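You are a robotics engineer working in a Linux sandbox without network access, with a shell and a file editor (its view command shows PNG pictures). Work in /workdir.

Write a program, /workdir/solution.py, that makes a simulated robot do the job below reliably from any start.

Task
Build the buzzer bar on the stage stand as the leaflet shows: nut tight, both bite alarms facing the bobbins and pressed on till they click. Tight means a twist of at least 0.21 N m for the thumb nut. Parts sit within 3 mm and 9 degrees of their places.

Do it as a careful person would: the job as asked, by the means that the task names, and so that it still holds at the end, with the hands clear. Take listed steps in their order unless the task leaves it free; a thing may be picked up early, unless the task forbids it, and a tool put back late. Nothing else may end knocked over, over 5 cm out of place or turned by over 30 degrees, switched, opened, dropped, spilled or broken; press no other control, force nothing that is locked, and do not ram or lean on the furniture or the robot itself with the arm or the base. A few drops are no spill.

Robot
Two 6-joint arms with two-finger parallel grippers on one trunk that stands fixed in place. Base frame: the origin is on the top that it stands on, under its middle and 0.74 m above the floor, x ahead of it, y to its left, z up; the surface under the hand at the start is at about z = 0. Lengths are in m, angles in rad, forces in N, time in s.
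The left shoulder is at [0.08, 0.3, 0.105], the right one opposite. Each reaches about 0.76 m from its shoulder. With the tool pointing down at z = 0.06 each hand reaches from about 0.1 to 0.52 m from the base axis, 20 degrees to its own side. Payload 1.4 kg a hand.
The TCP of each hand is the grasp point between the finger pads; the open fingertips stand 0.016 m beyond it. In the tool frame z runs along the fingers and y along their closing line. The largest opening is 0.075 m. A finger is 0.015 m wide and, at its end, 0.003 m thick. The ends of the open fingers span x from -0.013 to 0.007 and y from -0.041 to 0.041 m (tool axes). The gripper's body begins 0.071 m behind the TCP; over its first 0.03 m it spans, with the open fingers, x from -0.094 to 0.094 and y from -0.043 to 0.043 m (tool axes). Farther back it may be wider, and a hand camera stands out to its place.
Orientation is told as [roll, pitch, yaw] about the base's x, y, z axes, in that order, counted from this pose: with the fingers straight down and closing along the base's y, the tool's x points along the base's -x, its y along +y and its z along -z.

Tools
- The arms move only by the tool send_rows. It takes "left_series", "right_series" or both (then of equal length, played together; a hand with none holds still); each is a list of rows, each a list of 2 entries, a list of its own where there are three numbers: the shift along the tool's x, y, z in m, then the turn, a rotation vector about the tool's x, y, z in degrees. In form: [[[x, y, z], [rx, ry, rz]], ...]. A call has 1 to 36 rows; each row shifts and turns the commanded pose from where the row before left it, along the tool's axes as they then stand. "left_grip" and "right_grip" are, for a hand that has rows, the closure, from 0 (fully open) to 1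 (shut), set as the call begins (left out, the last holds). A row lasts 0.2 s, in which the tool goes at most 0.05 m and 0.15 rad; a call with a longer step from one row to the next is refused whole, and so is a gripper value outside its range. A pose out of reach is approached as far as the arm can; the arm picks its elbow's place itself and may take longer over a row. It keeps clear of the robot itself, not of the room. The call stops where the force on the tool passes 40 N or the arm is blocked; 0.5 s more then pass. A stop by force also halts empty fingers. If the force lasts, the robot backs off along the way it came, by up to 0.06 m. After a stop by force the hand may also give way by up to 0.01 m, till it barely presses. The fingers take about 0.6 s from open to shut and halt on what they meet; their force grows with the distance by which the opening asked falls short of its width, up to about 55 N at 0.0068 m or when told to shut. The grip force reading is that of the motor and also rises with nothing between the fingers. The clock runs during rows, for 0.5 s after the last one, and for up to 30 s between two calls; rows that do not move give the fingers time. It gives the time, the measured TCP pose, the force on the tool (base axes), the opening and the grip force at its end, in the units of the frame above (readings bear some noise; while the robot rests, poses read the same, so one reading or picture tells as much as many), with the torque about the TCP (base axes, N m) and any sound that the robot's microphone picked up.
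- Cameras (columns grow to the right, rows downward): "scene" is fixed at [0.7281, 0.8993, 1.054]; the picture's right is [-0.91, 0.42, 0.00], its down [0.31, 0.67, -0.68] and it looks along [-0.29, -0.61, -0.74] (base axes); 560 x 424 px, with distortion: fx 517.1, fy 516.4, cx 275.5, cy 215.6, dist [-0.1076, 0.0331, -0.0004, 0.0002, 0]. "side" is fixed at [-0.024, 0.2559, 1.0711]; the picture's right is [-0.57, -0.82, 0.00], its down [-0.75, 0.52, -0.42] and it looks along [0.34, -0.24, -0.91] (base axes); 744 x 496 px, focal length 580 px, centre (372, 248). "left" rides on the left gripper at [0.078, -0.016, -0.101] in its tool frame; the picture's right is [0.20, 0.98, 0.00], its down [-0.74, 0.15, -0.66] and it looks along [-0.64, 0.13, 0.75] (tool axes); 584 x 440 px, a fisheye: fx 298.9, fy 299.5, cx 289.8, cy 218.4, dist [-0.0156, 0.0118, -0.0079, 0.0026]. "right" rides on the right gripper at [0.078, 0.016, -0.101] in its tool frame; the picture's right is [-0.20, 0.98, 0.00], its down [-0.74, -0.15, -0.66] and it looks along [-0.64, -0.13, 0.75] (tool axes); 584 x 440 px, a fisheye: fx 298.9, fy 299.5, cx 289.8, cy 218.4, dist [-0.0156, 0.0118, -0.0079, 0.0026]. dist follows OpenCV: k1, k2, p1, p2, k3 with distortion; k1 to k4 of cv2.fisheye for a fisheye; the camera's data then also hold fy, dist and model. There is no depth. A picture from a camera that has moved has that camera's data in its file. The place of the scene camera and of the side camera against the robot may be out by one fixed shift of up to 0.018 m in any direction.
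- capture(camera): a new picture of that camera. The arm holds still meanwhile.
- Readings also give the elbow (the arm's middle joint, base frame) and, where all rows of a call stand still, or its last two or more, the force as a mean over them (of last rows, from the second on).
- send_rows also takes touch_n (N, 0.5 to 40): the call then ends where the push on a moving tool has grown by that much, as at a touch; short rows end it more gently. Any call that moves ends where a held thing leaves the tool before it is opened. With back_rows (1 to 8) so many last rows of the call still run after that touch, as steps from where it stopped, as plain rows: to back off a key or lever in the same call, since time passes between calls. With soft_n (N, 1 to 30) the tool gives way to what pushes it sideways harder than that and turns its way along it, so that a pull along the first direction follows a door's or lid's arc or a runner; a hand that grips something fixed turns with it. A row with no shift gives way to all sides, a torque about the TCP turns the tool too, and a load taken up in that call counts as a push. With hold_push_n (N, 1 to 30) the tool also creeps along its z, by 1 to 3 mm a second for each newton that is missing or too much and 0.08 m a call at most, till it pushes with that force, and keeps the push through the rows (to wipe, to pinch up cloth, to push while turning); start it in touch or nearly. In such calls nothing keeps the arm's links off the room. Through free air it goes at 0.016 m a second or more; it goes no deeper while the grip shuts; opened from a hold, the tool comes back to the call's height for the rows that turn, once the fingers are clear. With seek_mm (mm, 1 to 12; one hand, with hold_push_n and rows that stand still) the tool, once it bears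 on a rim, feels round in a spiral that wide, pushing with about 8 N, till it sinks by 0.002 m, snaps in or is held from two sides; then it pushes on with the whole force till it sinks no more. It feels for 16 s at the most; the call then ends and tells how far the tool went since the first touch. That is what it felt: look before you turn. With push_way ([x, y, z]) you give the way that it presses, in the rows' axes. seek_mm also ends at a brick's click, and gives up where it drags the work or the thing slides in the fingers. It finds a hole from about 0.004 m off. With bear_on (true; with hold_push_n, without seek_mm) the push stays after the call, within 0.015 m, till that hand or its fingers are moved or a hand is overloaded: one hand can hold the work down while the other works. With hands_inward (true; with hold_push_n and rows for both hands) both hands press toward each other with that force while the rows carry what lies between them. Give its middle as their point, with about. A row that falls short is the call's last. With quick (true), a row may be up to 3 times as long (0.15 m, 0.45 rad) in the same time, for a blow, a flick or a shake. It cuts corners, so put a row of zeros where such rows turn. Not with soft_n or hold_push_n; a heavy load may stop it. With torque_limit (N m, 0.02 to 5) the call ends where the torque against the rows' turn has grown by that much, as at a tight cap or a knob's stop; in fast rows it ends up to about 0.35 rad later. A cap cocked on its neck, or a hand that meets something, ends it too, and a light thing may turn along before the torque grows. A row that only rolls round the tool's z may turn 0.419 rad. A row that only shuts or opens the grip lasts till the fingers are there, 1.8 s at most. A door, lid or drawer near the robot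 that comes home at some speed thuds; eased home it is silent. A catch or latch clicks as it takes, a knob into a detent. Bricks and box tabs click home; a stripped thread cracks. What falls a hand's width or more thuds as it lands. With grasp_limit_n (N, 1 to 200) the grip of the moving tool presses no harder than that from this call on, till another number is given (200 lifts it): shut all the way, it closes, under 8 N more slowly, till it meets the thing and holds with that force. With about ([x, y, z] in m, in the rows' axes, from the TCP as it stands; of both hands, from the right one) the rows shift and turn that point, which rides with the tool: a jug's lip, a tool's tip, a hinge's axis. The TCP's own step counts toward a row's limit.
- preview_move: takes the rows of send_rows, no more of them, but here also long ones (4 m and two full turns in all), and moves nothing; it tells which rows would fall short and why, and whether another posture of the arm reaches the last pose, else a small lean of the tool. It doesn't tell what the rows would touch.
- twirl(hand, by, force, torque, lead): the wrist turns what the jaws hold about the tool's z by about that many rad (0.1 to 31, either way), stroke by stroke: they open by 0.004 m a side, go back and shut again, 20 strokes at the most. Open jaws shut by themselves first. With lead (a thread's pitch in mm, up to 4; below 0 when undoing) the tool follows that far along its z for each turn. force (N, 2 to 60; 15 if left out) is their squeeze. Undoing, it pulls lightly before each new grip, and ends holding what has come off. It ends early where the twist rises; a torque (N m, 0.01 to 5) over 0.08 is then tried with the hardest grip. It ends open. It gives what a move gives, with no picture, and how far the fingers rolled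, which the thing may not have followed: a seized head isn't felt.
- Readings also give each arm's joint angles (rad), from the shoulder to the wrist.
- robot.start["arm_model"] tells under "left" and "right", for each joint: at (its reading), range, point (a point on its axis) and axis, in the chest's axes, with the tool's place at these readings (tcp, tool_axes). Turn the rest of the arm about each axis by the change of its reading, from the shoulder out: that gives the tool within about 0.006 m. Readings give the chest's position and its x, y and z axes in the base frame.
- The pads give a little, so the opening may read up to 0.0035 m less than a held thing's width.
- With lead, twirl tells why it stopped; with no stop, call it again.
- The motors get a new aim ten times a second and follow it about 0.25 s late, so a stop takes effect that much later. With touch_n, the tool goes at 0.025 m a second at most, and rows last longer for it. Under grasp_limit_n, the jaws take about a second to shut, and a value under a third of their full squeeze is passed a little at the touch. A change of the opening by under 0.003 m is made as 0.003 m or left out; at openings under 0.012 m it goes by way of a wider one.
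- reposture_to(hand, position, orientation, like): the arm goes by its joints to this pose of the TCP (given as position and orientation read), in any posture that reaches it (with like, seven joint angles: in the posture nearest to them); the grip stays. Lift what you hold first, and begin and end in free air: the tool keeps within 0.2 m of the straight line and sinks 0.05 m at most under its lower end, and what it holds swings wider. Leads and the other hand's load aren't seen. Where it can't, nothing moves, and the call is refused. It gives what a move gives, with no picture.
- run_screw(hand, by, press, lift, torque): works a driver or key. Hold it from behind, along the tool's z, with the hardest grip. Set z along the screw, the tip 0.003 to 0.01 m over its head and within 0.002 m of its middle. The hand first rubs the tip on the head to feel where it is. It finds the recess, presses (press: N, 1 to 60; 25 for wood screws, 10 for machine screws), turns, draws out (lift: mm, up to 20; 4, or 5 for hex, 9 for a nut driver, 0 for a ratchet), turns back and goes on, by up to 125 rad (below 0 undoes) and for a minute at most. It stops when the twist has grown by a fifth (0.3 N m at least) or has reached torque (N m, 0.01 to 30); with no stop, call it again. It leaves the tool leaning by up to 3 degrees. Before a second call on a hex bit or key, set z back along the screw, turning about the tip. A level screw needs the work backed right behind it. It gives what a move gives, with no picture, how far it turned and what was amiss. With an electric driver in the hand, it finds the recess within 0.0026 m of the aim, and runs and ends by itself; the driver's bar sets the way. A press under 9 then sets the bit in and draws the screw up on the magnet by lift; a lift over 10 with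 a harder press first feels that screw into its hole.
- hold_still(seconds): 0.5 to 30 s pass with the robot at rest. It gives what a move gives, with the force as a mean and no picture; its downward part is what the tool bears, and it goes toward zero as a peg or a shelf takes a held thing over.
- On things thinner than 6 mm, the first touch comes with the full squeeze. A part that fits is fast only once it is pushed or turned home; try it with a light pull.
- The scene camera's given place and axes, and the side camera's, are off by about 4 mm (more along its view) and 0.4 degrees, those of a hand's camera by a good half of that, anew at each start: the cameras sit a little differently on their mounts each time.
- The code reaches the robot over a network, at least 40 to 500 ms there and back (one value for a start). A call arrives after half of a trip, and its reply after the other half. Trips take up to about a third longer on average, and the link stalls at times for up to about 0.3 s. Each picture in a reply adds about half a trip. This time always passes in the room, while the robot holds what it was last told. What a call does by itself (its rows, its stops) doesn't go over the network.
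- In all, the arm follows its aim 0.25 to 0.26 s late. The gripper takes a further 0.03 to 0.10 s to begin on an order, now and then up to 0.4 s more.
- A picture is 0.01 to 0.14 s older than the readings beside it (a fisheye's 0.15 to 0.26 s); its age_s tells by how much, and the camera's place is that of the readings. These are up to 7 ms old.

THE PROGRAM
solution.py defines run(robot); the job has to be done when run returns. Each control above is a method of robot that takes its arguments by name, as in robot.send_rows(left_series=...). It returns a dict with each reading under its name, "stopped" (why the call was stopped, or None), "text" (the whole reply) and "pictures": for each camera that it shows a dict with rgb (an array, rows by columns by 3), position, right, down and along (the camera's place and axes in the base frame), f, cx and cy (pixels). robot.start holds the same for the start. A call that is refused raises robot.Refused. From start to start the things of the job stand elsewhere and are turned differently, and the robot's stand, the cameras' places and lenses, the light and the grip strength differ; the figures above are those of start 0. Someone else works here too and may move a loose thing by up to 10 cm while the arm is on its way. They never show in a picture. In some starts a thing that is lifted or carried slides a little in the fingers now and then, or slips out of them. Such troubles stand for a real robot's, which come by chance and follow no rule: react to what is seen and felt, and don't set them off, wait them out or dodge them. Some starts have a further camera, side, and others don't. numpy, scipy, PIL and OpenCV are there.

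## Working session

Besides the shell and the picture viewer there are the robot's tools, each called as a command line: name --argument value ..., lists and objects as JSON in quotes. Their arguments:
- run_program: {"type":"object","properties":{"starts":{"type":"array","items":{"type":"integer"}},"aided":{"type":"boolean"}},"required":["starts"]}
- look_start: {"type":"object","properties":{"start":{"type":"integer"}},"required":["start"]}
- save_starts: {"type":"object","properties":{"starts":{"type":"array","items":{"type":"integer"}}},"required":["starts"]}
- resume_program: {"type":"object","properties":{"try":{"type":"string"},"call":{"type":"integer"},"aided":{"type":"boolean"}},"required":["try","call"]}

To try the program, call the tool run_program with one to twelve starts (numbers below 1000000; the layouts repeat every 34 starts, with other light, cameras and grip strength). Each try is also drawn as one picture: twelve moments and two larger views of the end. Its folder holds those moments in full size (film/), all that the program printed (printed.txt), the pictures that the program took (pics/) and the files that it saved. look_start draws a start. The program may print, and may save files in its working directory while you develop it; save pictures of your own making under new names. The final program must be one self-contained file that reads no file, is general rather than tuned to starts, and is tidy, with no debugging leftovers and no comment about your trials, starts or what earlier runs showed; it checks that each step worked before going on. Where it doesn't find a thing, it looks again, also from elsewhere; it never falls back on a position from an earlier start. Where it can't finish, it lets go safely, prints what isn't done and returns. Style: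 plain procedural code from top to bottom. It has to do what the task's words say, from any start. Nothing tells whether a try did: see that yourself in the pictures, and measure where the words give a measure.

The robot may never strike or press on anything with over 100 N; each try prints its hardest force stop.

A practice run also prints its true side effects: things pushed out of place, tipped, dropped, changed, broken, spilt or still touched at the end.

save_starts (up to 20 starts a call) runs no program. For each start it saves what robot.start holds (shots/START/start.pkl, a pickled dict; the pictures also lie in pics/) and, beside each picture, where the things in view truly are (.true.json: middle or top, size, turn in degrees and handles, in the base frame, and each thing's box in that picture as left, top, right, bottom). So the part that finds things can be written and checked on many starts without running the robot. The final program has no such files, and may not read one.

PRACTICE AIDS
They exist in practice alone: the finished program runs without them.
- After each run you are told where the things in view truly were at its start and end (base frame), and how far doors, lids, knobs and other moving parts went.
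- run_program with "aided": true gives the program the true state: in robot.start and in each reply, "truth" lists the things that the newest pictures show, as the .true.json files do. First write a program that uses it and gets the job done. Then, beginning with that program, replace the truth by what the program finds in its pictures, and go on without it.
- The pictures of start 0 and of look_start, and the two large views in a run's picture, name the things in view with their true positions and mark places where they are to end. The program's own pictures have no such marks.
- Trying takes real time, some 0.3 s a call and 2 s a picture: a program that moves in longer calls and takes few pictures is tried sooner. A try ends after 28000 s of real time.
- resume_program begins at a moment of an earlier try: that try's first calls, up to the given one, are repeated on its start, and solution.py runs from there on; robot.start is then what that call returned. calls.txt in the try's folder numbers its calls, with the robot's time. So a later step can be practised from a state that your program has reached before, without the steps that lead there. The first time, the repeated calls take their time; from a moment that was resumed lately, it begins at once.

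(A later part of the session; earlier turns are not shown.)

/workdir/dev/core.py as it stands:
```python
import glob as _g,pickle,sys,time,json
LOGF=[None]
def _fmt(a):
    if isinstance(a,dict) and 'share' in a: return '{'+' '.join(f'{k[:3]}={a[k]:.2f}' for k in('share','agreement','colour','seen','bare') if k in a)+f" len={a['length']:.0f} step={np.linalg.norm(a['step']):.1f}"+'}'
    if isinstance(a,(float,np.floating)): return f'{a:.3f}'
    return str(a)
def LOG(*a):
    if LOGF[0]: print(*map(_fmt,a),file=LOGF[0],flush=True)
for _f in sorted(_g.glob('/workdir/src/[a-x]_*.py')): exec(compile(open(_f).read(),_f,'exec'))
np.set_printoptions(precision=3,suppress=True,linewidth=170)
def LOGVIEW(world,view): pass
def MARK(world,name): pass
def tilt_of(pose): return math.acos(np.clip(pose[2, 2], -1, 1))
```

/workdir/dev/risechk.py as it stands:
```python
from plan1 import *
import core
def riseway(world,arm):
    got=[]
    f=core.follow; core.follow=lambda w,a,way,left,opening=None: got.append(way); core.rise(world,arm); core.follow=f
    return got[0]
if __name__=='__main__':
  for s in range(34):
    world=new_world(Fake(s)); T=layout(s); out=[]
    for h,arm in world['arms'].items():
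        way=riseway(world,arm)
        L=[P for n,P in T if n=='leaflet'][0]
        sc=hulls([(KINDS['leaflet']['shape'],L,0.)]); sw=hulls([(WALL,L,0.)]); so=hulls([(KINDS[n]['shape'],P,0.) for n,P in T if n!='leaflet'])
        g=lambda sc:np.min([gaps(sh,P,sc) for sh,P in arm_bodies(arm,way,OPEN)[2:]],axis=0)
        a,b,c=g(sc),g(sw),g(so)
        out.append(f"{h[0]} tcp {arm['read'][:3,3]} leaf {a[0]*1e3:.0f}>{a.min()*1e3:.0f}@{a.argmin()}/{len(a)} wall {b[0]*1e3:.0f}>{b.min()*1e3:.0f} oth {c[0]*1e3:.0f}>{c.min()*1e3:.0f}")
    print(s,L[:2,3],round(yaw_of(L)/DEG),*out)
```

View /workdir/pics/a.png

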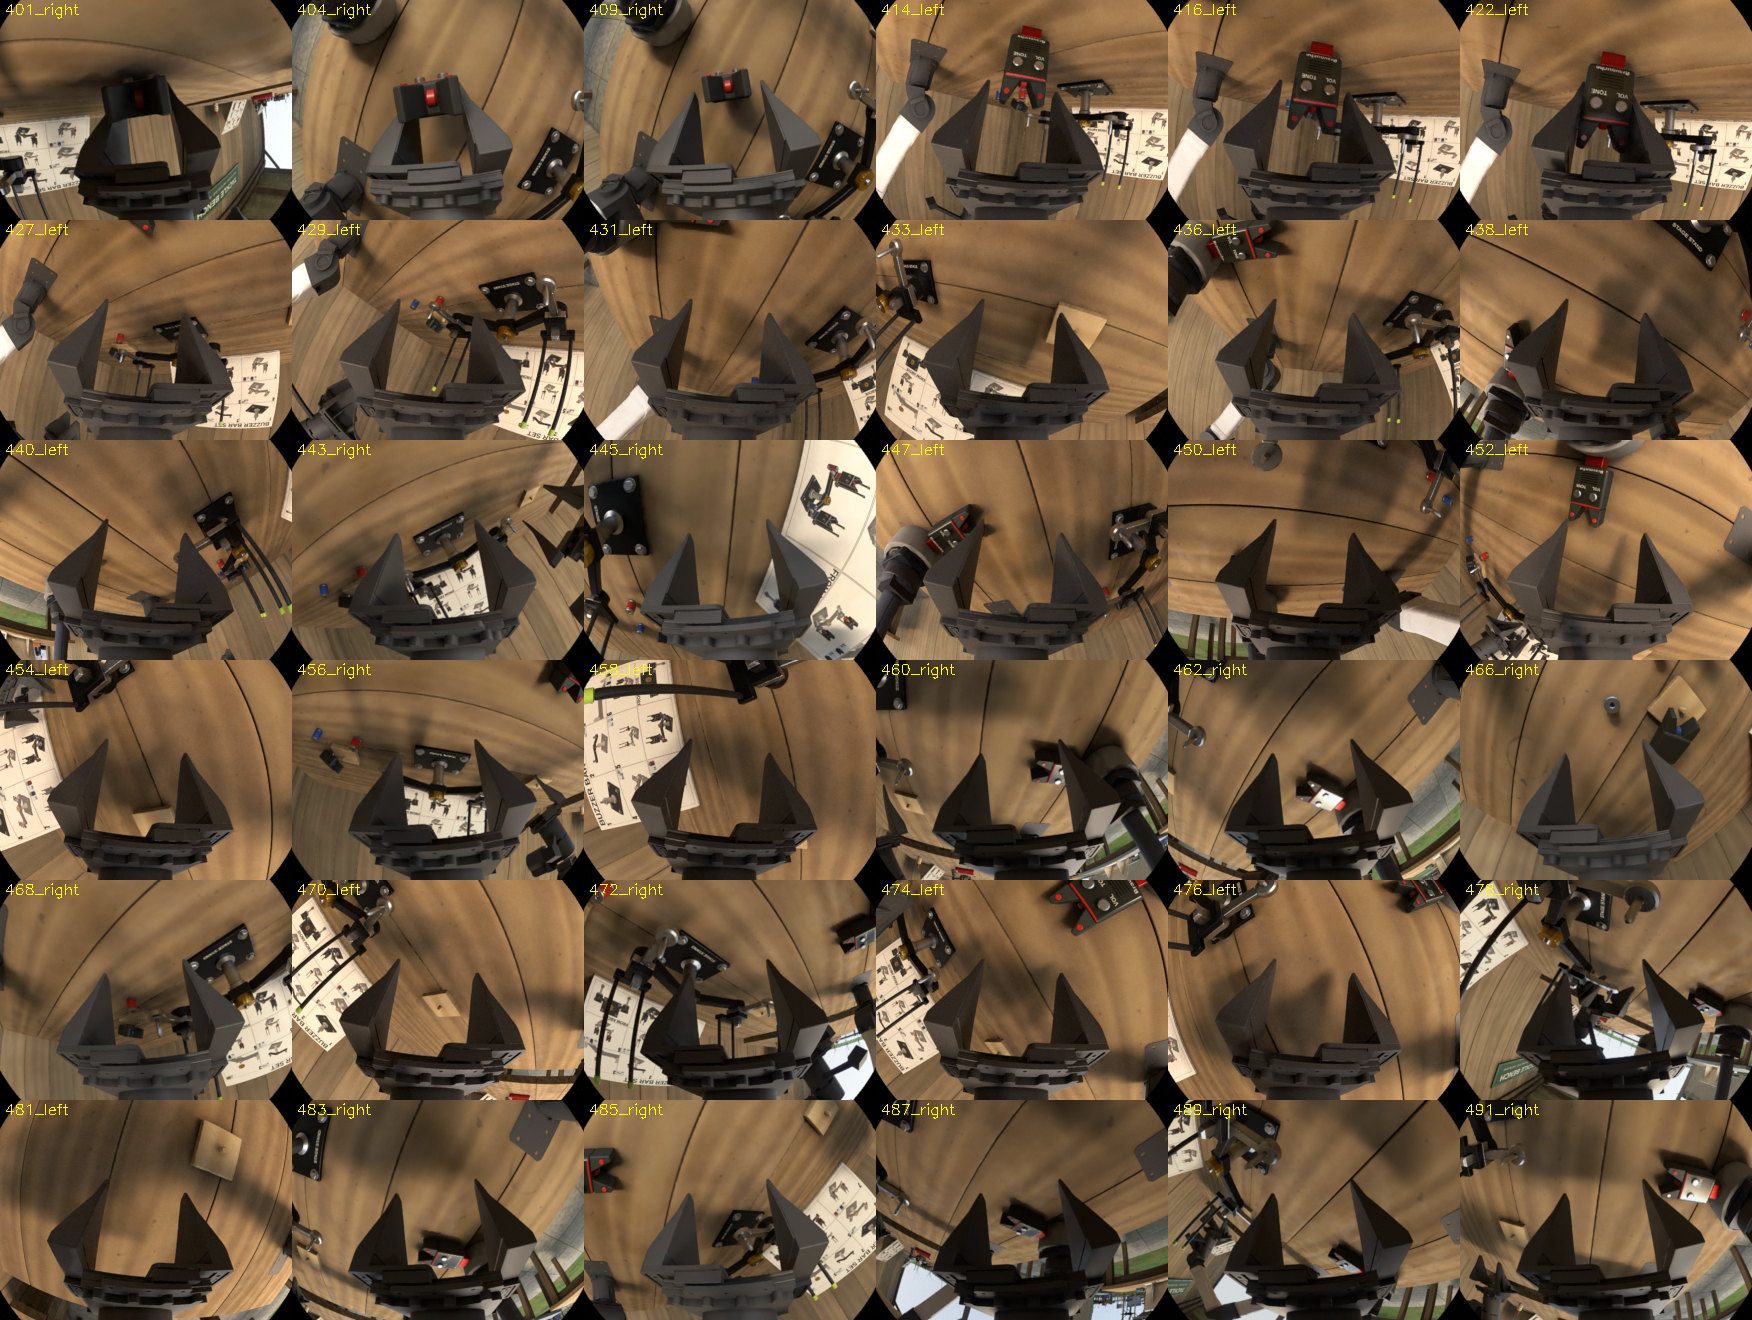

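View /workdir/pics/a1.png

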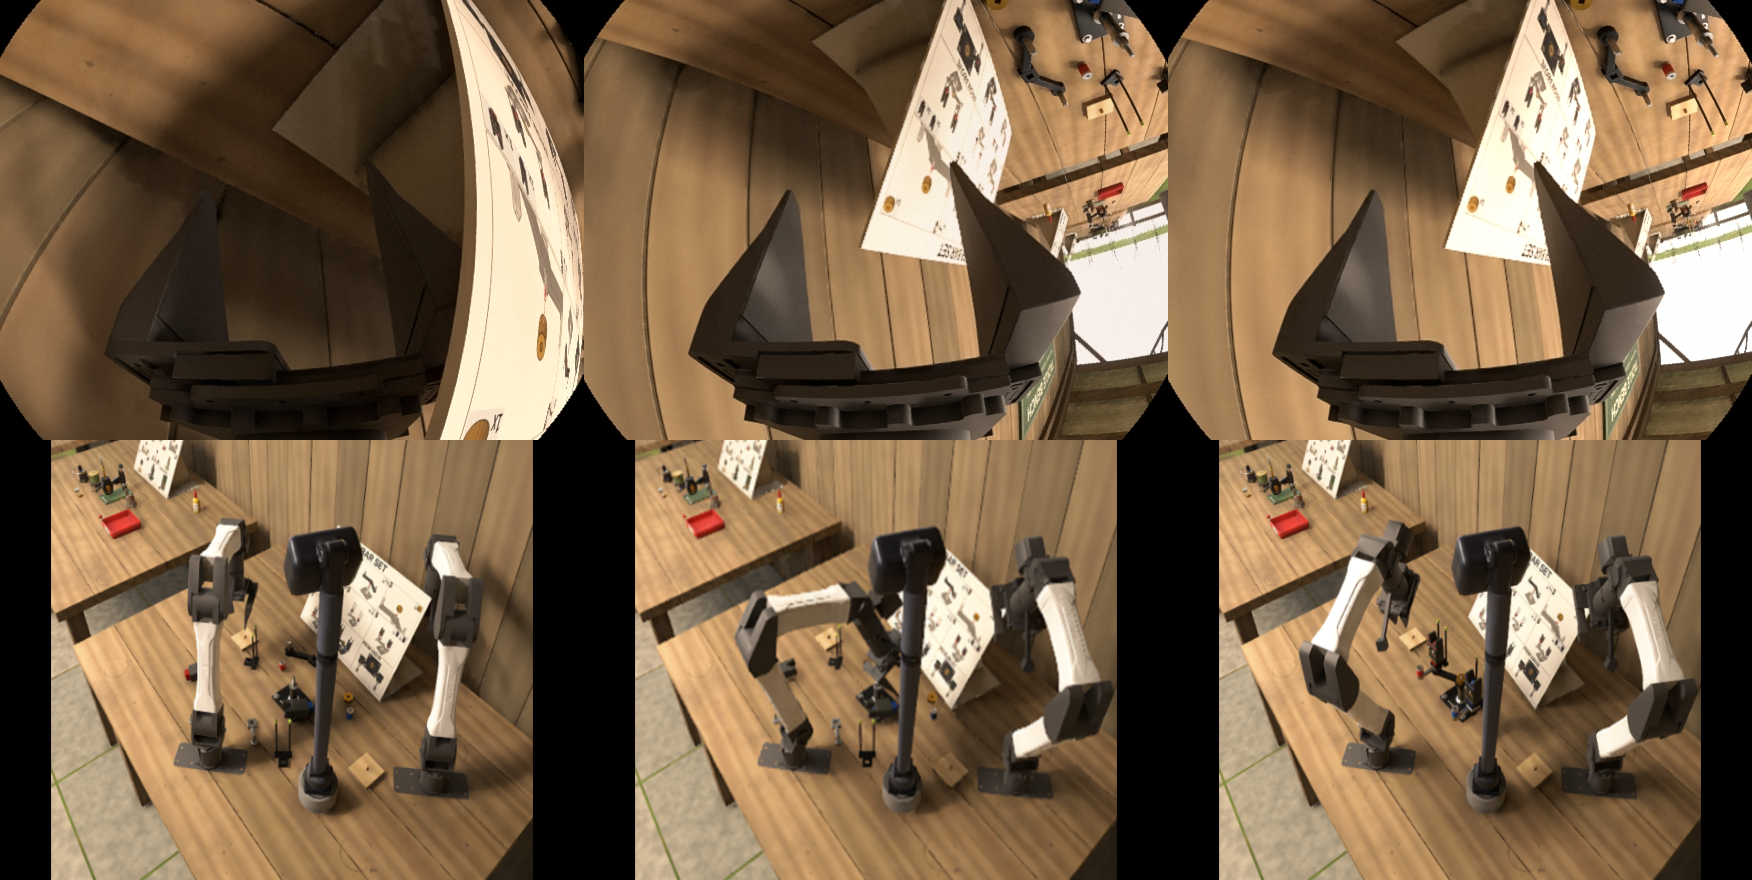

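```bash
cd /workdir; sed -n 1,254p src/i_find.py; grep -n "^TRUNK\|^MOUNT" -A2 src/c_models.py; grep -n "ALARM_TILTS =\|ALARM_FALLS =" -A1 src/c_models.py
```

```text
# ---------------------------------------------------------------- finding things whose place is not known

BEARINGS = 16
ELEVATIONS = np.array([25, 42, 60, 80]) * DEG
INSIDE, AROUND = 44, 28


def likenesses(name, rest):
    """From each of many directions: points that show on a thing lying this way, points just round it, and their paints."""
    sort = KINDS[name]
    if ("likeness", rest) not in sort:
        shape, pose, rng, sets = sort["shape"], sort["rests"][rest], np.random.default_rng(0), []
        middle = carry(pose, [shape["centre"]])[0]
        grid = np.linspace(-1, 1, 64) * (1.1 * shape["size"] + 0.008)
        flat = np.stack(np.meshgrid(grid, grid), -1).reshape(-1, 2)
        for elevation, bearing in itertools.product(ELEVATIONS, np.arange(BEARINGS) * 2 * math.pi / BEARINGS):
            axes = (rot_z(bearing) @ rot_y(-elevation))[:3, :3]
            eye = middle + axes[:, 0] * (0.3 + shape["size"])
            rays = unit(middle + flat @ axes[:, 1:].T - eye)
            depth, paint, _ = cast([(shape, pose)], eye, rays)
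            away, (rows, columns) = distance_transform_edt(paint.reshape(64, 64) == 0, grid[1] - grid[0], return_indices=True)
            depth = depth.reshape(64, 64)[rows, columns].ravel()
            chance = (paint > 0) * np.bincount(paint)[paint] ** -0.5
            if rest >= sort["usual"]:
                chance[(paint == STEEL) & (mirrored((shape, pose), eye, rays)[:, 2] < 0)] *= 0.05
            ring = np.flatnonzero(np.abs(away.ravel() - 0.003 - 0.06 * shape["size"]) < 0.035 * shape["size"] + 0.001)
            order = np.argsort(paint, kind="stable")
            chosen = order[np.searchsorted(np.cumsum(chance[order]) / chance.sum(), (np.arange(INSIDE) + 0.5) / INSIDE)]
            chosen = np.r_[chosen, rng.choice(ring, AROUND, replace=False)]
            sets.append(np.c_[eye + rays[chosen] * depth[chosen, None], paint[chosen]])
        sort["likeness", rest] = np.array(sets, np.float32)
    return sort["likeness", rest]


def likeness_for(sets, eye, places):
    """For a thing at each of some places (x, y, yaw), the set of points for the direction that it is seen from."""
    toward = eye[:2] - places[:, :2]
    bearing = np.round((np.arctan2(toward[:, 1], toward[:, 0]) - places[:, 2]) * BEARINGS / (2 * math.pi)).astype(int)
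    elevation = np.abs(np.arctan2(eye[2] - sets[..., 2].mean(), np.hypot(*toward.T))[:, None] - ELEVATIONS).argmin(1)
    return sets[elevation * BEARINGS + bearing % BEARINGS]


def rate_places(view, camera, sets, clues, places):
    points = likeness_for(sets, camera[:3, 3], places)
    poses = rot_z(places[:, 2])
    poses[:, :2, 3] = places[:, :2]
    pixels = project(view["picture"], carry((inv(camera) @ poses).astype(np.float32), points[..., :3]))
    columns, rows = np.moveaxis(np.clip(pixels + 0.5, 0, np.array(clues.shape[:0:-1]) - 1).astype(int), -1, 0)
    marks = clues[points[..., 3].astype(int), rows, columns]
    return 0.62 * marks[:, :INSIDE].mean(1) + 0.38 * marks[:, INSIDE:].mean(1)


def reach_to(places):
    """How far places on the table are from the nearer shoulder."""
    return np.min([np.linalg.norm(places[..., :2] - arm_base(hand)[:2], axis=-1) for hand in HANDS], axis=0)


def on_bench(places, name):
    reach = reach_to(places)
    if name == "leaflet":
        facing = (unit([0.15, 0.1] - places[:, :2]) * np.c_[np.sin(places[:, 2]), -np.cos(places[:, 2])]).sum(1)
        return (reach < 0.8) & (places[:, 0] > 0.3) & (facing > 0.6)
    return (reach < 0.72) & (places[:, 0] > -0.04) & (np.abs(places[:, 1]) < 0.72)


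def candidates(world, view, clues, name, rest):
    """The most likely places (x, y, yaw) of a sort of thing in a picture, from random tries that are then refined."""
    rng, camera, sets, size = world["rng"], camera_of(view["arm"]), likenesses(name, rest), KINDS[name]["shape"]["size"]
    tries = []
    for paint in np.unique(sets[..., :INSIDE, 3]).astype(int):
        marked = cv2.blur(np.float32(clues[paint] > 0.5), (31, 31))
        rows, columns = np.nonzero((clues[paint] > 0.5) & view["bench"])
        if len(rows):
            chance = 1 / (marked[rows, columns] + 0.05) ** 1.5
            some = rng.choice(len(rows), min(6000 if name == "arm" else 1500, 40 * len(rows)), p=chance / chance.sum())
            ways = rays_of(view["picture"], np.c_[columns[some], rows[some]].astype(float)) @ camera[:3, :3].T
            points = sets[:, :INSIDE][sets[:, :INSIDE, 3] == paint]
            points, yaws = points[rng.integers(len(points), size=len(some))], rng.uniform(-math.pi, math.pi, len(some))
            hits = camera[:3, 3] + ways * ((points[:, 2] - camera[2, 3]) / np.minimum(ways[:, 2], -1e-3))[:, None]
            tries.append(np.c_[hits[:, :2] - np.einsum("nij,nj->ni", rot_z(yaws)[:, :2, :2], points[:, :2]), yaws])
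    places = np.vstack(tries + [np.zeros((0, 3))])
    for scale, keep in ((0.16, 24), (0.09, 12), (0.05, 6), (0.03, 4), (0, 4)):
        places = places[on_bench(places, name)]
        if not len(places):
            return []
        marks, best = rate_places(view, camera, sets, clues, places), []
        for k in np.argsort(-marks)[:300]:
            apart = np.linalg.norm(places[best, :2] - places[k, :2], axis=1) / size
            apart += np.abs(wrap(places[best, 2] - places[k, 2], 2 * math.pi / (1 if rest else KINDS[name]["turns"])))
            if len(best) < keep and (apart > 0.7).all():
                best.append(k)
        found = [(marks[k], places[k]) for k in best]
        jitter = rng.normal(size=(len(best), 50, 3)) * [scale * size, scale * size, 2 * scale]
        places = (places[best, None] + jitter * (np.arange(50) > 0)[:, None]).reshape(-1, 3)
    return found


def lay(world, thing, rest, place, twist, eye, spread, propped=False):
    """Sets a thing on the table at a place (x, y, yaw). It shares the doubt of a frame, as seen from an eye."""
    pose = level(*place[:2], 0, place[2]) @ thing["rests"][rest]
    foot = shift(*carry(pose, [thing["shape"]["centre"]])[0])
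    slide = adjoint(inv(foot)) @ twist
    ray = foot[:3, 3] - eye
    slide[:3] -= np.outer(ray / ray[2], slide[2])
    slide[3:5] = 0
    toppled = rest >= thing["usual"]
    play = (3.5, 7, 6) if propped else (1.0, 2.5, 2.5) if toppled else (2.5, 6, 3) if rest else (0.2, 0.3, 0.15)
    spread = np.r_[spread, spread, np.array(play) * [MM, DEG, DEG], 7 * DEG]
    thing["fallen"] = propped or toppled
    put(world, thing, pose, spread, foot @ rot_z(place[2]), adjoint(foot) @ slide)


def twins(thing, poses):
    return poses[..., None, :, :] @ rot_z(np.arange(thing["turns"]) * 2 * math.pi / thing["turns"])


def rest_of(thing, pose):
    """The way of lying that a pose is nearest to, and the twin of the pose that lies so."""
    poses = twins(thing, pose)
    alike = poses[:, 2, :3] @ np.array([rest[2, :3] for rest in thing["rests"]]).T
    twin, rest = np.unravel_index(np.argmax(alike), alike.shape)
    return rest, poses[twin]


def ground(world, thing):
    """Tells the filter that a fallen thing lies flat on the table or, if it seems to be propped, only touches it."""
    (rest, pose), points = rest_of(thing, thing["pose"]), thing["shape"]["points"]
    feet = carry(pose, points[carry(thing["rests"][rest], points)[:, 2] < 0.001])
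    if np.abs(feet[:, 2]).max() > 0.0045:
        feet = carry(pose, points[[carry(pose, points)[:, 2].argmin()]])
    if feet[:, 2].min() < 0.0045:
        rows = np.array([[0, 0, 1, y, -x, 0] for x, y, _ in feet]) @ twist_of(world, thing)
        weight = 12 / MM ** 2 / len(feet)
        learn(world, rows, weight * np.eye(len(feet)), -weight * feet[:, 2])


def try_place(world, view, name, rest, place, propped):
    """Fits the model at a likely place, with the spare thing of the filter standing in for it."""
    probe = world["probe"]
    probe.update(KINDS[name], name=name)
    lay(world, probe, rest, place, view["twist"], camera_of(view["arm"])[:3, 3], 0.002 + 0.06 * probe["shape"]["size"], propped)
    return sight(world, view, probe)


def clues_left(world, view):
    """The evidence for each paint in the pixels that neither the robot nor a known thing accounts for."""
    camera = camera_of(view["arm"])
    taken = np.uint8(view["free"] < 1)
    for shape, pose in others_before(world, camera, None):
        for corners in carry(pose, shape["corners"]):
            if corners[:, 2].min() > 0:
                edges = (corners[:, None] + np.linspace(0, 1, 5)[:, None, None, None] * (corners - corners[:, None])).reshape(-1, 3)
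                cv2.fillConvexPoly(taken, cv2.convexHull(np.int32(project(view["picture"], edges))), 1)
    ways = pixel_rays(view["picture"], 4) @ camera[:3, :3].T
    sheet = [(leaflet["shape"], leaflet["pose"]) for leaflet in named(world, "leaflet") if leaflet["sure"]]
    paper = np.uint8(cast(sheet, camera[:3, 3], ways.reshape(-1, 3))[1] > 0).reshape(ways.shape[:2])
    taken |= cv2.resize(cv2.dilate(paper, np.ones((3, 3))), taken.shape[::-1], interpolation=cv2.INTER_NEAREST)
    ground = camera[:2, 3] + ways[..., :2] * (camera[2, 3] / np.maximum(-ways[..., 2:], 1e-3))
    near = np.uint8(np.linalg.norm(ground - [0.36, 0.05], axis=-1) < 0.7)
    view["bench"] = cv2.resize(near, taken.shape[::-1], interpolation=cv2.INTER_NEAREST) > 0
    return evidence(view) * (cv2.dilate(taken, np.ones((3, 3))) == 0)


def clarity(name, mark, fit, leniency):
    """Above zero for a fit that is good enough to tell a thing from scratch, a little below for one worth another look."""
    sort = KINDS[name]
    if fit is None or fit["seen"] < 0.45 or fit["length"] < 30:
        return -1.0
    if fit["colour"] < 0.2 and np.isin(sort["shape"]["paint"], (RED, BLUE)).any():
        return -1.0
    margin = fit["share"] - sort["clear"] + 0.3 * min(mark - 0.55, 0.2) + 0.3 * min(fit["agreement"] - 0.5, 0)
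    whole = fit["seen"] > 0.65 - 2 * leniency and fit["bare"] > 0.55 - 2 * leniency and fit["length"] > sort["least"]
    return margin if whole else min(margin, -0.1)


def stands_free(world, view, clues, shape, pose):
    """Whether a shape at a pose in the camera's frame is neither inside a known thing nor just a part of its picture."""
    bodies = [(thing["shape"], pose_of(world, thing)) for thing in world["things"] if thing["sure"]] + fixtures(world)
    gap = gaps(shape, camera_of(view["arm"]) @ pose[None], hulls([(*body, 0.0) for body in bodies]))[0]
    return gap > -0.008 and (sample(clues[0], project(view["picture"], carry(pose, shape["at"]))) != 0).mean() > 0.35


def table_round(view, clues, shape, pose):
    """Whether the ground round a shape at a pose in the camera's frame has the table's colour, as far as it shows."""
    camera = camera_of(view["arm"])
    points = carry(camera @ pose, shape["points"])[:, :2]
    middle = (points.min(0) + points.max(0)) / 2
    ring = circle(*middle, 0, 2 * np.linalg.norm(points - middle, axis=1).max() + 0.024, 48)
    pixels = project(view["picture"], carry(inv(camera), ring))
    tone = sample(blurred(view, 1.5), pixels)[(sample(clues[0], pixels) != 0) & (sample(view["free"], pixels) > 1)]
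    return (np.abs(tone[:, 1]) < 0.1 * (tone[:, 0] + 0.1)).sum() >= 0.45 * len(tone)


def backing(world, name, rest, place, eye):
    """From how many other viewpoints, up to two, there were hints of a thing lying just so."""
    eyes = [eye]
    for hint in world["hints"]:
        if (hint["name"], hint["rest"]) == (name, rest) and np.linalg.norm(np.array(eyes) - hint["eye"], axis=1).min() > 0.1:
            turned = wrap(hint["place"][2] - place[2], 2 * math.pi / KINDS[name]["turns"])
            eyes += [hint["eye"]] * bool(np.linalg.norm(hint["place"][:2] - place[:2]) < 0.02 and abs(turned) < 0.3)
    return min(len(eyes) - 1, 2)


def best_offer(world, view, clues, lost):
    """The way of lying and the place that show one of some lost things of a sort best in a picture, if any does.
    A thing that was known before, or is long in the finding, may have fallen over or be propped on another."""
    offers, name, sort, eye = [], lost[0]["name"], lost[0], camera_of(view["arm"])[:3, 3]
    upset = world["leniency"] > 0 or any(thing["pose"] is not None for thing in lost)
    fell = any(thing["fallen"] for thing in lost)
    for rest in range(len(sort["rests"]) if upset else sort["usual"]):
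        rarity = 0.06 * (rest >= sort["steady"]) + 0.1 * (rest >= sort["usual"] and not fell)
        for (mark, place), propped in itertools.product(candidates(world, view, clues, name, rest), {False, upset}):
            fit = try_place(world, view, name, rest, place, propped) if mark > 0.33 else None
            leniency = min(world["leniency"] + 0.045 * backing(world, name, rest, place, eye), 0.095)
            margin = clarity(name, mark, fit, leniency) - 0.06 * propped
            if margin < -0.14 or not stands_free(world, view, clues, sort["shape"], fit["pose"]):
                continue
            if name == "leaflet" or table_round(view, clues, sort["shape"], fit["pose"]):
                clear = margin > -leniency
                rank = clear + mark + fit["share"] + 0.2 * fit["facing"] - 0.002 * fit["step"] @ fit["step"] - rarity - 0.1 * propped
                offers.append(dict(name=name, rest=rest, place=place, eye=eye, rank=rank, clear=clear, fit=fit,
                                   probe=dict(world["probe"]), cov=world["cov"].copy()))
    return max(offers, key=lambda offer: offer["rank"], default=None)


def discover(world, view):
    """Looks in a picture for the things whose place is unknown or in doubt, the large ones first."""
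    probe, clues = world["probe"], None
    for name in KINDS:
        lost = [thing for thing in named(world, name) if not thing["sure"] and not thing["holder"]]
        while lost:
            clues = clues_left(world, view) if clues is None else clues
            offer = best_offer(world, view, clues, lost)
            if offer is None:
                break
            lost.sort(key=lambda thing: 0.15 if thing["pose"] is None else np.linalg.norm(thing["pose"][:2, 3] - offer["place"][:2]))
            LOG("found" if offer["clear"] else "hint", name, offer["place"], offer["probe"]["pose"][2, :3], offer["rank"], offer["fit"])
            if not offer["clear"]:
                lost[0]["hint"] = carry(camera_of(view["arm"]) @ offer["fit"]["pose"], spread_over(lost[0], 16))
                world["hints"].append({key: offer[key] for key in ("name", "rest", "place", "eye")})
                break
            probe.update(offer["probe"])
            world["cov"] = offer["cov"]
            learn(world, *offer["fit"]["lesson"])
            thing, clues = lost.pop(0), None
            put(world, thing, probe["pose"], np.zeros(6), np.eye(4), twist_of(world, probe))
            thing.update(sights=worth_of(thing, offer["fit"]) - 0.7 * probe["fallen"], last=world["looks"],
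                         fallen=probe["fallen"], hint=None, facing=offer["fit"]["facing"])


def worth_of(thing, fit):
    """How much a sight counts toward being certain of a thing."""
107:TRUNK = model(pillar(55, 0, 48) + pillar(46, 48, 112) + [rod("hand", 0, 0, 112, 900, 60, edges=False)])
108:MOUNT = model([block("hand", -46, 46, -48, 48, 0, 66, edges=False), block("hand", -54, 56, -106, 106, 0, 6, edges=False)])
109-SHOULDER = model(pillar(60, 55, 305))
110-
135:ALARM_TILTS = ((81, 0), (97, 0), (68, 0))
136:ALARM_FALLS = ((-90, 0), (0, 90), (0, -90), (180, 0))
137-EARS_FALLS = ((-91, 0), (106, 0), (97, 68), (97, -68), (180, 89), (180, -89))
```

```bash
cd /workdir/dev; timeout 100 python3 risechk.py | cut -c1-200 | sed 's/tcp \[[^]]*\]//g'; cat refind2.py | head -40
```

```text
0 [ 0.695 -0.126] -88 l  leaf 50>50@0/36 wall 50>50 oth 47>47 r  leaf 50>50@0/36 wall 50>50 oth 50>50
1 [ 0.661 -0.079] -86 l  leaf 50>50@0/36 wall 50>50 oth 50>50 r  leaf 50>50@0/36 wall 50>50 oth 50>50
2 [ 0.553 -0.088] -138 l  leaf 50>50@0/36 wall 50>50 oth 50>50 r  leaf -4>-4@0/29 wall -1>-1 oth 50>50
3 [ 0.543 -0.237] -136 l  leaf 50>50@0/36 wall 50>50 oth 28>28 r  leaf 14>14@0/32 wall 50>50 oth 50>50
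4 [ 0.695 -0.056] -94 l  leaf 50>50@0/36 wall 50>50 oth 50>50 r  leaf 50>50@0/36 wall 50>50 oth 50>50
5 [0.659 0.2  ] -92 l  leaf 50>50@0/36 wall 50>50 oth 50>50 r  leaf 50>50@0/36 wall 50>50 oth 50>50
6 [ 0.577 -0.11 ] -141 l  leaf 50>50@0/36 wall 50>50 oth 50>50 r  leaf -6>-6@0/25 wall 50>50 oth 50>50
7 [ 0.567 -0.175] -134 l  leaf 50>50@0/36 wall 50>50 oth 50>50 r  leaf 15>15@0/29 wall 50>50 oth 38>37
8 [ 0.513 -0.105] -139 l  leaf 50>50@0/36 wall 50>50 oth 21>21 r  leaf -11>-29@6/36 wall -79>-79 oth 50>50
9 [ 0.508 -0.237] -143 l  leaf 50>50@0/36 wall 50>50 oth 50>50 r  leaf 19>19@0/25 wall 50>50 oth 50>50
10 [ 0.681 -0.097] -137 l  leaf 50>50@0/36 wall 50>50 oth 50>50 r  leaf 13>13@0/36 wall 35>35 oth 50>50
11 [0.664 0.133] -77 l  leaf 50>50@0/36 wall 50>50 oth 50>50 r  leaf 50>50@0/36 wall 50>50 oth 50>50
12 [0.688 0.012] -81 l  leaf 50>50@0/37 wall 50>50 oth 50>50 r  leaf 50>50@0/36 wall 50>50 oth 50>50
13 [0.669 0.04 ] -91 l  leaf 50>50@0/37 wall 50>50 oth 50>50 r  leaf 50>50@0/36 wall 50>50 oth 50>50
14 [ 0.562 -0.126] -138 l  leaf 50>50@0/36 wall 50>50 oth 50>50 r  leaf 7>7@0/25 wall 50>50 oth 50>50
15 [ 0.641 -0.118] -124 l  leaf 50>50@0/37 wall 50>50 oth 50>50 r  leaf 12>12@0/36 wall 50>50 oth 50>50
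16 [ 0.611 -0.175] -132 l  leaf 50>50@0/36 wall 50>50 oth 50>50 r  leaf 45>45@0/29 wall 50>50 oth 50>50
17 [ 0.588 -0.192] -133 l  leaf 50>50@0/37 wall 50>50 oth 50>50 r  leaf 19>19@0/32 wall 50>50 oth 50>50
18 [ 0.722 -0.088] -90 l  leaf 50>50@0/36 wall 50>50 oth 30>30 r  leaf 50>50@0/36 wall 50>50 oth 43>43
19 [ 0.533 -0.087] -136 l  leaf 50>50@0/37 wall 50>50 oth 50>50 r  leaf 49>49@0/35 wall -62>-62 oth 50>50
20 [ 0.585 -0.19 ] -134 l  leaf 50>50@0/37 wall 50>50 oth 49>49 r  leaf 14>14@0/32 wall 50>50 oth 50>50
21 [0.699 0.041] -87 l  leaf 50>50@0/36 wall 50>50 oth 50>50 r  leaf 50>50@0/36 wall 50>50 oth 34>34
22 [ 0.673 -0.075] -88 l  leaf 50>50@0/36 wall 50>50 oth 48>48 r  leaf 50>50@0/36 wall 50>50 oth 50>50
23 [ 0.651 -0.11 ] -145 l  leaf 50>50@0/37 wall 50>50 oth 50>50 r  leaf -13>-13@0/32 wall 50>50 oth 50>50
24 [ 0.68  -0.107] -141 l  leaf 50>50@0/36 wall 50>50 oth 42>42 r  leaf 5>5@0/36 wall 23>23 oth 50>50
25 [ 0.619 -0.084] -130 l  leaf 50>50@0/36 wall 50>50 oth 50>50 r  leaf 3>3@0/32 wall 50>50 oth 50>50
26 [0.654 0.052] -90 l  leaf 50>50@0/37 wall 50>50 oth 33>33 r  leaf 50>50@0/36 wall 50>50 oth 50>50
27 [ 0.62  -0.061] -91 l  leaf 50>50@0/36 wall 50>50 oth 50>50 r  leaf 50>50@0/36 wall 50>50 oth 50>50
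28 [ 0.622 -0.176] -137 l  leaf 50>50@0/36 wall 50>50 oth 50>50 r  leaf 21>21@0/32 wall 50>50 oth 49>49
29 [ 0.696 -0.027] -94 l  leaf 50>50@0/36 wall 50>50 oth 50>50 r  leaf 50>50@0/36 wall 50>50 oth 50>50
30 [0.662 0.113] -91 l  leaf 50>50@0/36 wall 50>50 oth 50>50 r  leaf 50>50@0/36 wall 50>50 oth 50>50
31 [ 0.54  -0.199] -136 l  leaf 50>50@0/36 wall 50>50 oth 50>50 r  leaf 28>28@0/25 wall 50>50 oth 50>50
32 [ 0.528 -0.072] -128 l  leaf 50>50@0/61 wall 50>50 oth 50>50 r  leaf -10>-10@0/25 wall 50>50 oth 50>50
33 [ 0.706 -0.053] -95 l  leaf 50>50@0/36 wall 50>50 oth 50>50 r  leaf 50>50@0/36 wall 50>50 oth 50>50
# refind2.py run mark name views... : draws the best offer
from refind import *
run,mark,name=sys.argv[1:4]; LOGF[0]=open('/dev/null','w'); out=[]
for n in sys.argv[4:]:
    w,view,lost=staged(run,mark,n,name); clues=clues_left(w,view); C=camera_of(view['arm']); o=best_offer(w,view,clues,lost)
    if not o: print(n,None); continue
    P=o['fit']['pose']; sh=KINDS[name]['shape']; p=view['picture']
    print(n,o['clear'],'%.2f'%o['rank'],carry(C@P,[sh['centre']])[0],(C@P)[2,:3],core._fmt(o['fit']))
    im,warp=hand0.closeup(p,carry(P,[sh['centre']])[0],sh['size']*1.8,280,up=C[2,:3]); plain=im.copy()
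    hand0.draw(im,p,sh,P,[],warp,(0,255,0) if o['clear'] else (255,128,0)); cv2.putText(plain,str(n),(4,14),0,0.5,(255,255,0)); out.append((plain,im))
V.save(V.grid([r[0] for r in out]+[r[1] for r in out],len(out)))
```

```bash
cd /workdir/dev; cat replay.py | head -40; cat ../runs/034_start174/pics/452_left.json | head -c 900; ls ../runs/034_start174/pics/*.png | xargs -n1 basename | tr '\n' ' ' | cut -c1-700; sed -n '/^def make_view/,/^def [a-z]/p' ../src/d_edges.py; sed -n 1,25p fake.py
```

```text
from aid import *
from data import *
import types
def surveys():
    for f in sorted(glob.glob('/workdir/runs/007_start*/survey.pkl')):
        s=int(f.split('start')[1].split('/')[0])
        if len(sys.argv)>1 and sys.argv[1].isdigit() and str(s) not in sys.argv[1:]: continue
        st,log=pickle.load(open(f,'rb')); yield s,new_world(types.SimpleNamespace(start=st)),log
def view_of(world,l):
    for h,R in l['reads'].items():
        if h!=l['hand']: note_pose(world,world['arms'][h],R)
    return view_from(world,world['arms'][l['hand']],l['pic'])
def overlay(world,v,k=1.0,things=None):
    im=cv2.resize(v['picture']['rgb'],None,fx=k,fy=k,interpolation=cv2.INTER_CUBIC); C=camera_of(v['arm'])
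    for t in things or world['things']:
        if t['pose'] is None: continue
        X=inv(C)@pose_of(world,t)
        if showing(world,v,t)[0]==0: continue
        mk=outline(v,t['shape'],X,[],300)
        for u in (project(v['picture'],carry(X,mk['at']))+.5)*k: cv2.circle(im,(int(u[0]),int(u[1])),0,(0,255,0) if t['sure'] else (255,0,255),-1)
    return im
{"position": [0.0713, 0.0715, 0.1968], "right": [-0.3771, 0.8777, -0.2957], "down": [0.8374, 0.4595, 0.296], "along": [0.3957, -0.136, -0.9083], "f": 298.9, "cx": 289.8, "cy": 218.4, "fy": 299.5, "dist": [-0.0156, 0.0118, -0.0079, 0.0026], "model": "fisheye", "age_s": 0.195}000_left.png 000_right.png 000_scene.png 000_side.png 004_left.png 005_right.png 007_left.png 008_right.png 012_right.png 015_left.png 018_left.png 020_right.png 023_right.png 025_right.png 028_left.png 034_right.png 036_right.png 041_right.png 045_right.png 051_right.png 056_left.png 059_left.png 066_left.png 073_left.png 074_right.png 076_left.png 077_right.png 092_left.png 096_right.png 101_right.png 103_right.png 108_right.png 114_right.png 115_left.png 117_right.png 118_left.png 125_right.png 128_left.png 133_right.png 154_right.png 174_right.png 186_right.png 195_right.png 201_left.png 203_left.png 207_left.png 213_left.png 214_right.png 216_left.png 217_right.png 227_left.png 230_righ
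def make_view(picture, camera, blockers):
    """A picture's colours against the table's, and for each pixel how far the robot lets it see."""
    rows, columns = picture["rgb"].shape[:2]
    rays = pixel_rays(picture, 4)
    ways = rays.reshape(-1, 3) @ camera[:3, :3].T
    free = np.minimum(cast(blockers, camera[:3, 3], ways)[0], 9).reshape(rays.shape[:2]).astype(np.float32)
    if picture.get("model") == "fisheye":
        free[rays[..., 2] < math.cos(1.0)] = 0
    small = cv2.resize(picture["rgb"], free.shape[::-1], interpolation=cv2.INTER_AREA).reshape(-1, 3).astype(np.float32)
    ground = camera[:2, 3] + ways[:, :2] * (camera[2, 3] / np.maximum(-ways[:, 2], 1e-3))[:, None]
    red, green, blue = small.T
    woody = (free.ravel() > 8) & (red > 1.1 * green) & (green > 1.08 * blue) & (blue > 0.33 * red) & (red > 30)
    near = woody & (np.linalg.norm(ground - [0.33, 0.08], axis=1) < 0.45)
    chosen = small[near] if near.sum() > 300 else small[woody] if woody.sum() > 50 else np.array([[130.0, 95.0, 65.0]])
    bright = chosen.sum(1)
    table = np.median(chosen / bright[:, None], axis=0) * np.median(bright)
    mix = np.array([[1, 1, 1], [-3, 0, 3], [-1.5, 3, -1.5]]) / 3 / table
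    tone = cv2.transform(picture["rgb"].astype(np.float32), mix.astype(np.float32))
    free = cv2.resize(cv2.erode(free, np.ones((3, 3))), None, fx=4, fy=4, interpolation=cv2.INTER_NEAREST)
    free = np.ascontiguousarray(free[:rows, :columns])
    free[:3] = free[-3:] = free[:, :3] = free[:, -3:] = 0
    return dict(picture=picture, tone=tone, free=free, blurred={})


def blurred(view, scale):
# kinematic stand-in for the robot, for checking the planner offline
from aid import *
from data import start_of
class Fake:
    class Refused(Exception): pass
    def __init__(s,n):
        s.start=start_of(n%34); s.pose={h:read_pose(s.start,h) for h in HANDS}; s.open={h:0.075 for h in HANDS}; s.rows=0; s.calls=0
        s.mount={h:inv(s.pose[h])@camera_pose(s.start['pictures'][h]) for h in HANDS}
    def reply(s):
        r=dict(t=0,stopped=None,text='')
        for h in HANDS:
            r[h+'_position']=s.pose[h][:3,3].copy(); r[h+'_orientation']=Rotation.from_matrix((s.pose[h]@inv(DOWN))[:3,:3]).as_euler('xyz'); r[h+'_grip_width']=s.open[h]; r[h+'_ft_force']=np.zeros(3)
        return r
    def send_rows(s,**k):
        s.calls+=1
        for h in HANDS:
            for a,b in k.get(h+'_series',[]):
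                assert np.linalg.norm(a)<=0.05 and np.linalg.norm(np.radians(b))<=0.15
                s.pose[h]=s.pose[h]@from_step(np.r_[a,np.radians(b)]); s.rows+=1
                if joints_for(h,s.pose[h])[1]<0: print('LIMIT',h,joints_for(h,s.pose[h])[0])
            if h+'_grip' in k: s.open[h]=0.075*(1-k[h+'_grip'])
        return s.reply()
    def capture(s,camera):
        C=s.pose[camera]@s.mount[camera]
        return dict(pictures={camera:dict(s.start['pictures'][camera],position=C[:3,3],right=C[:3,0],down=C[:3,1],along=C[:3,2])})
```

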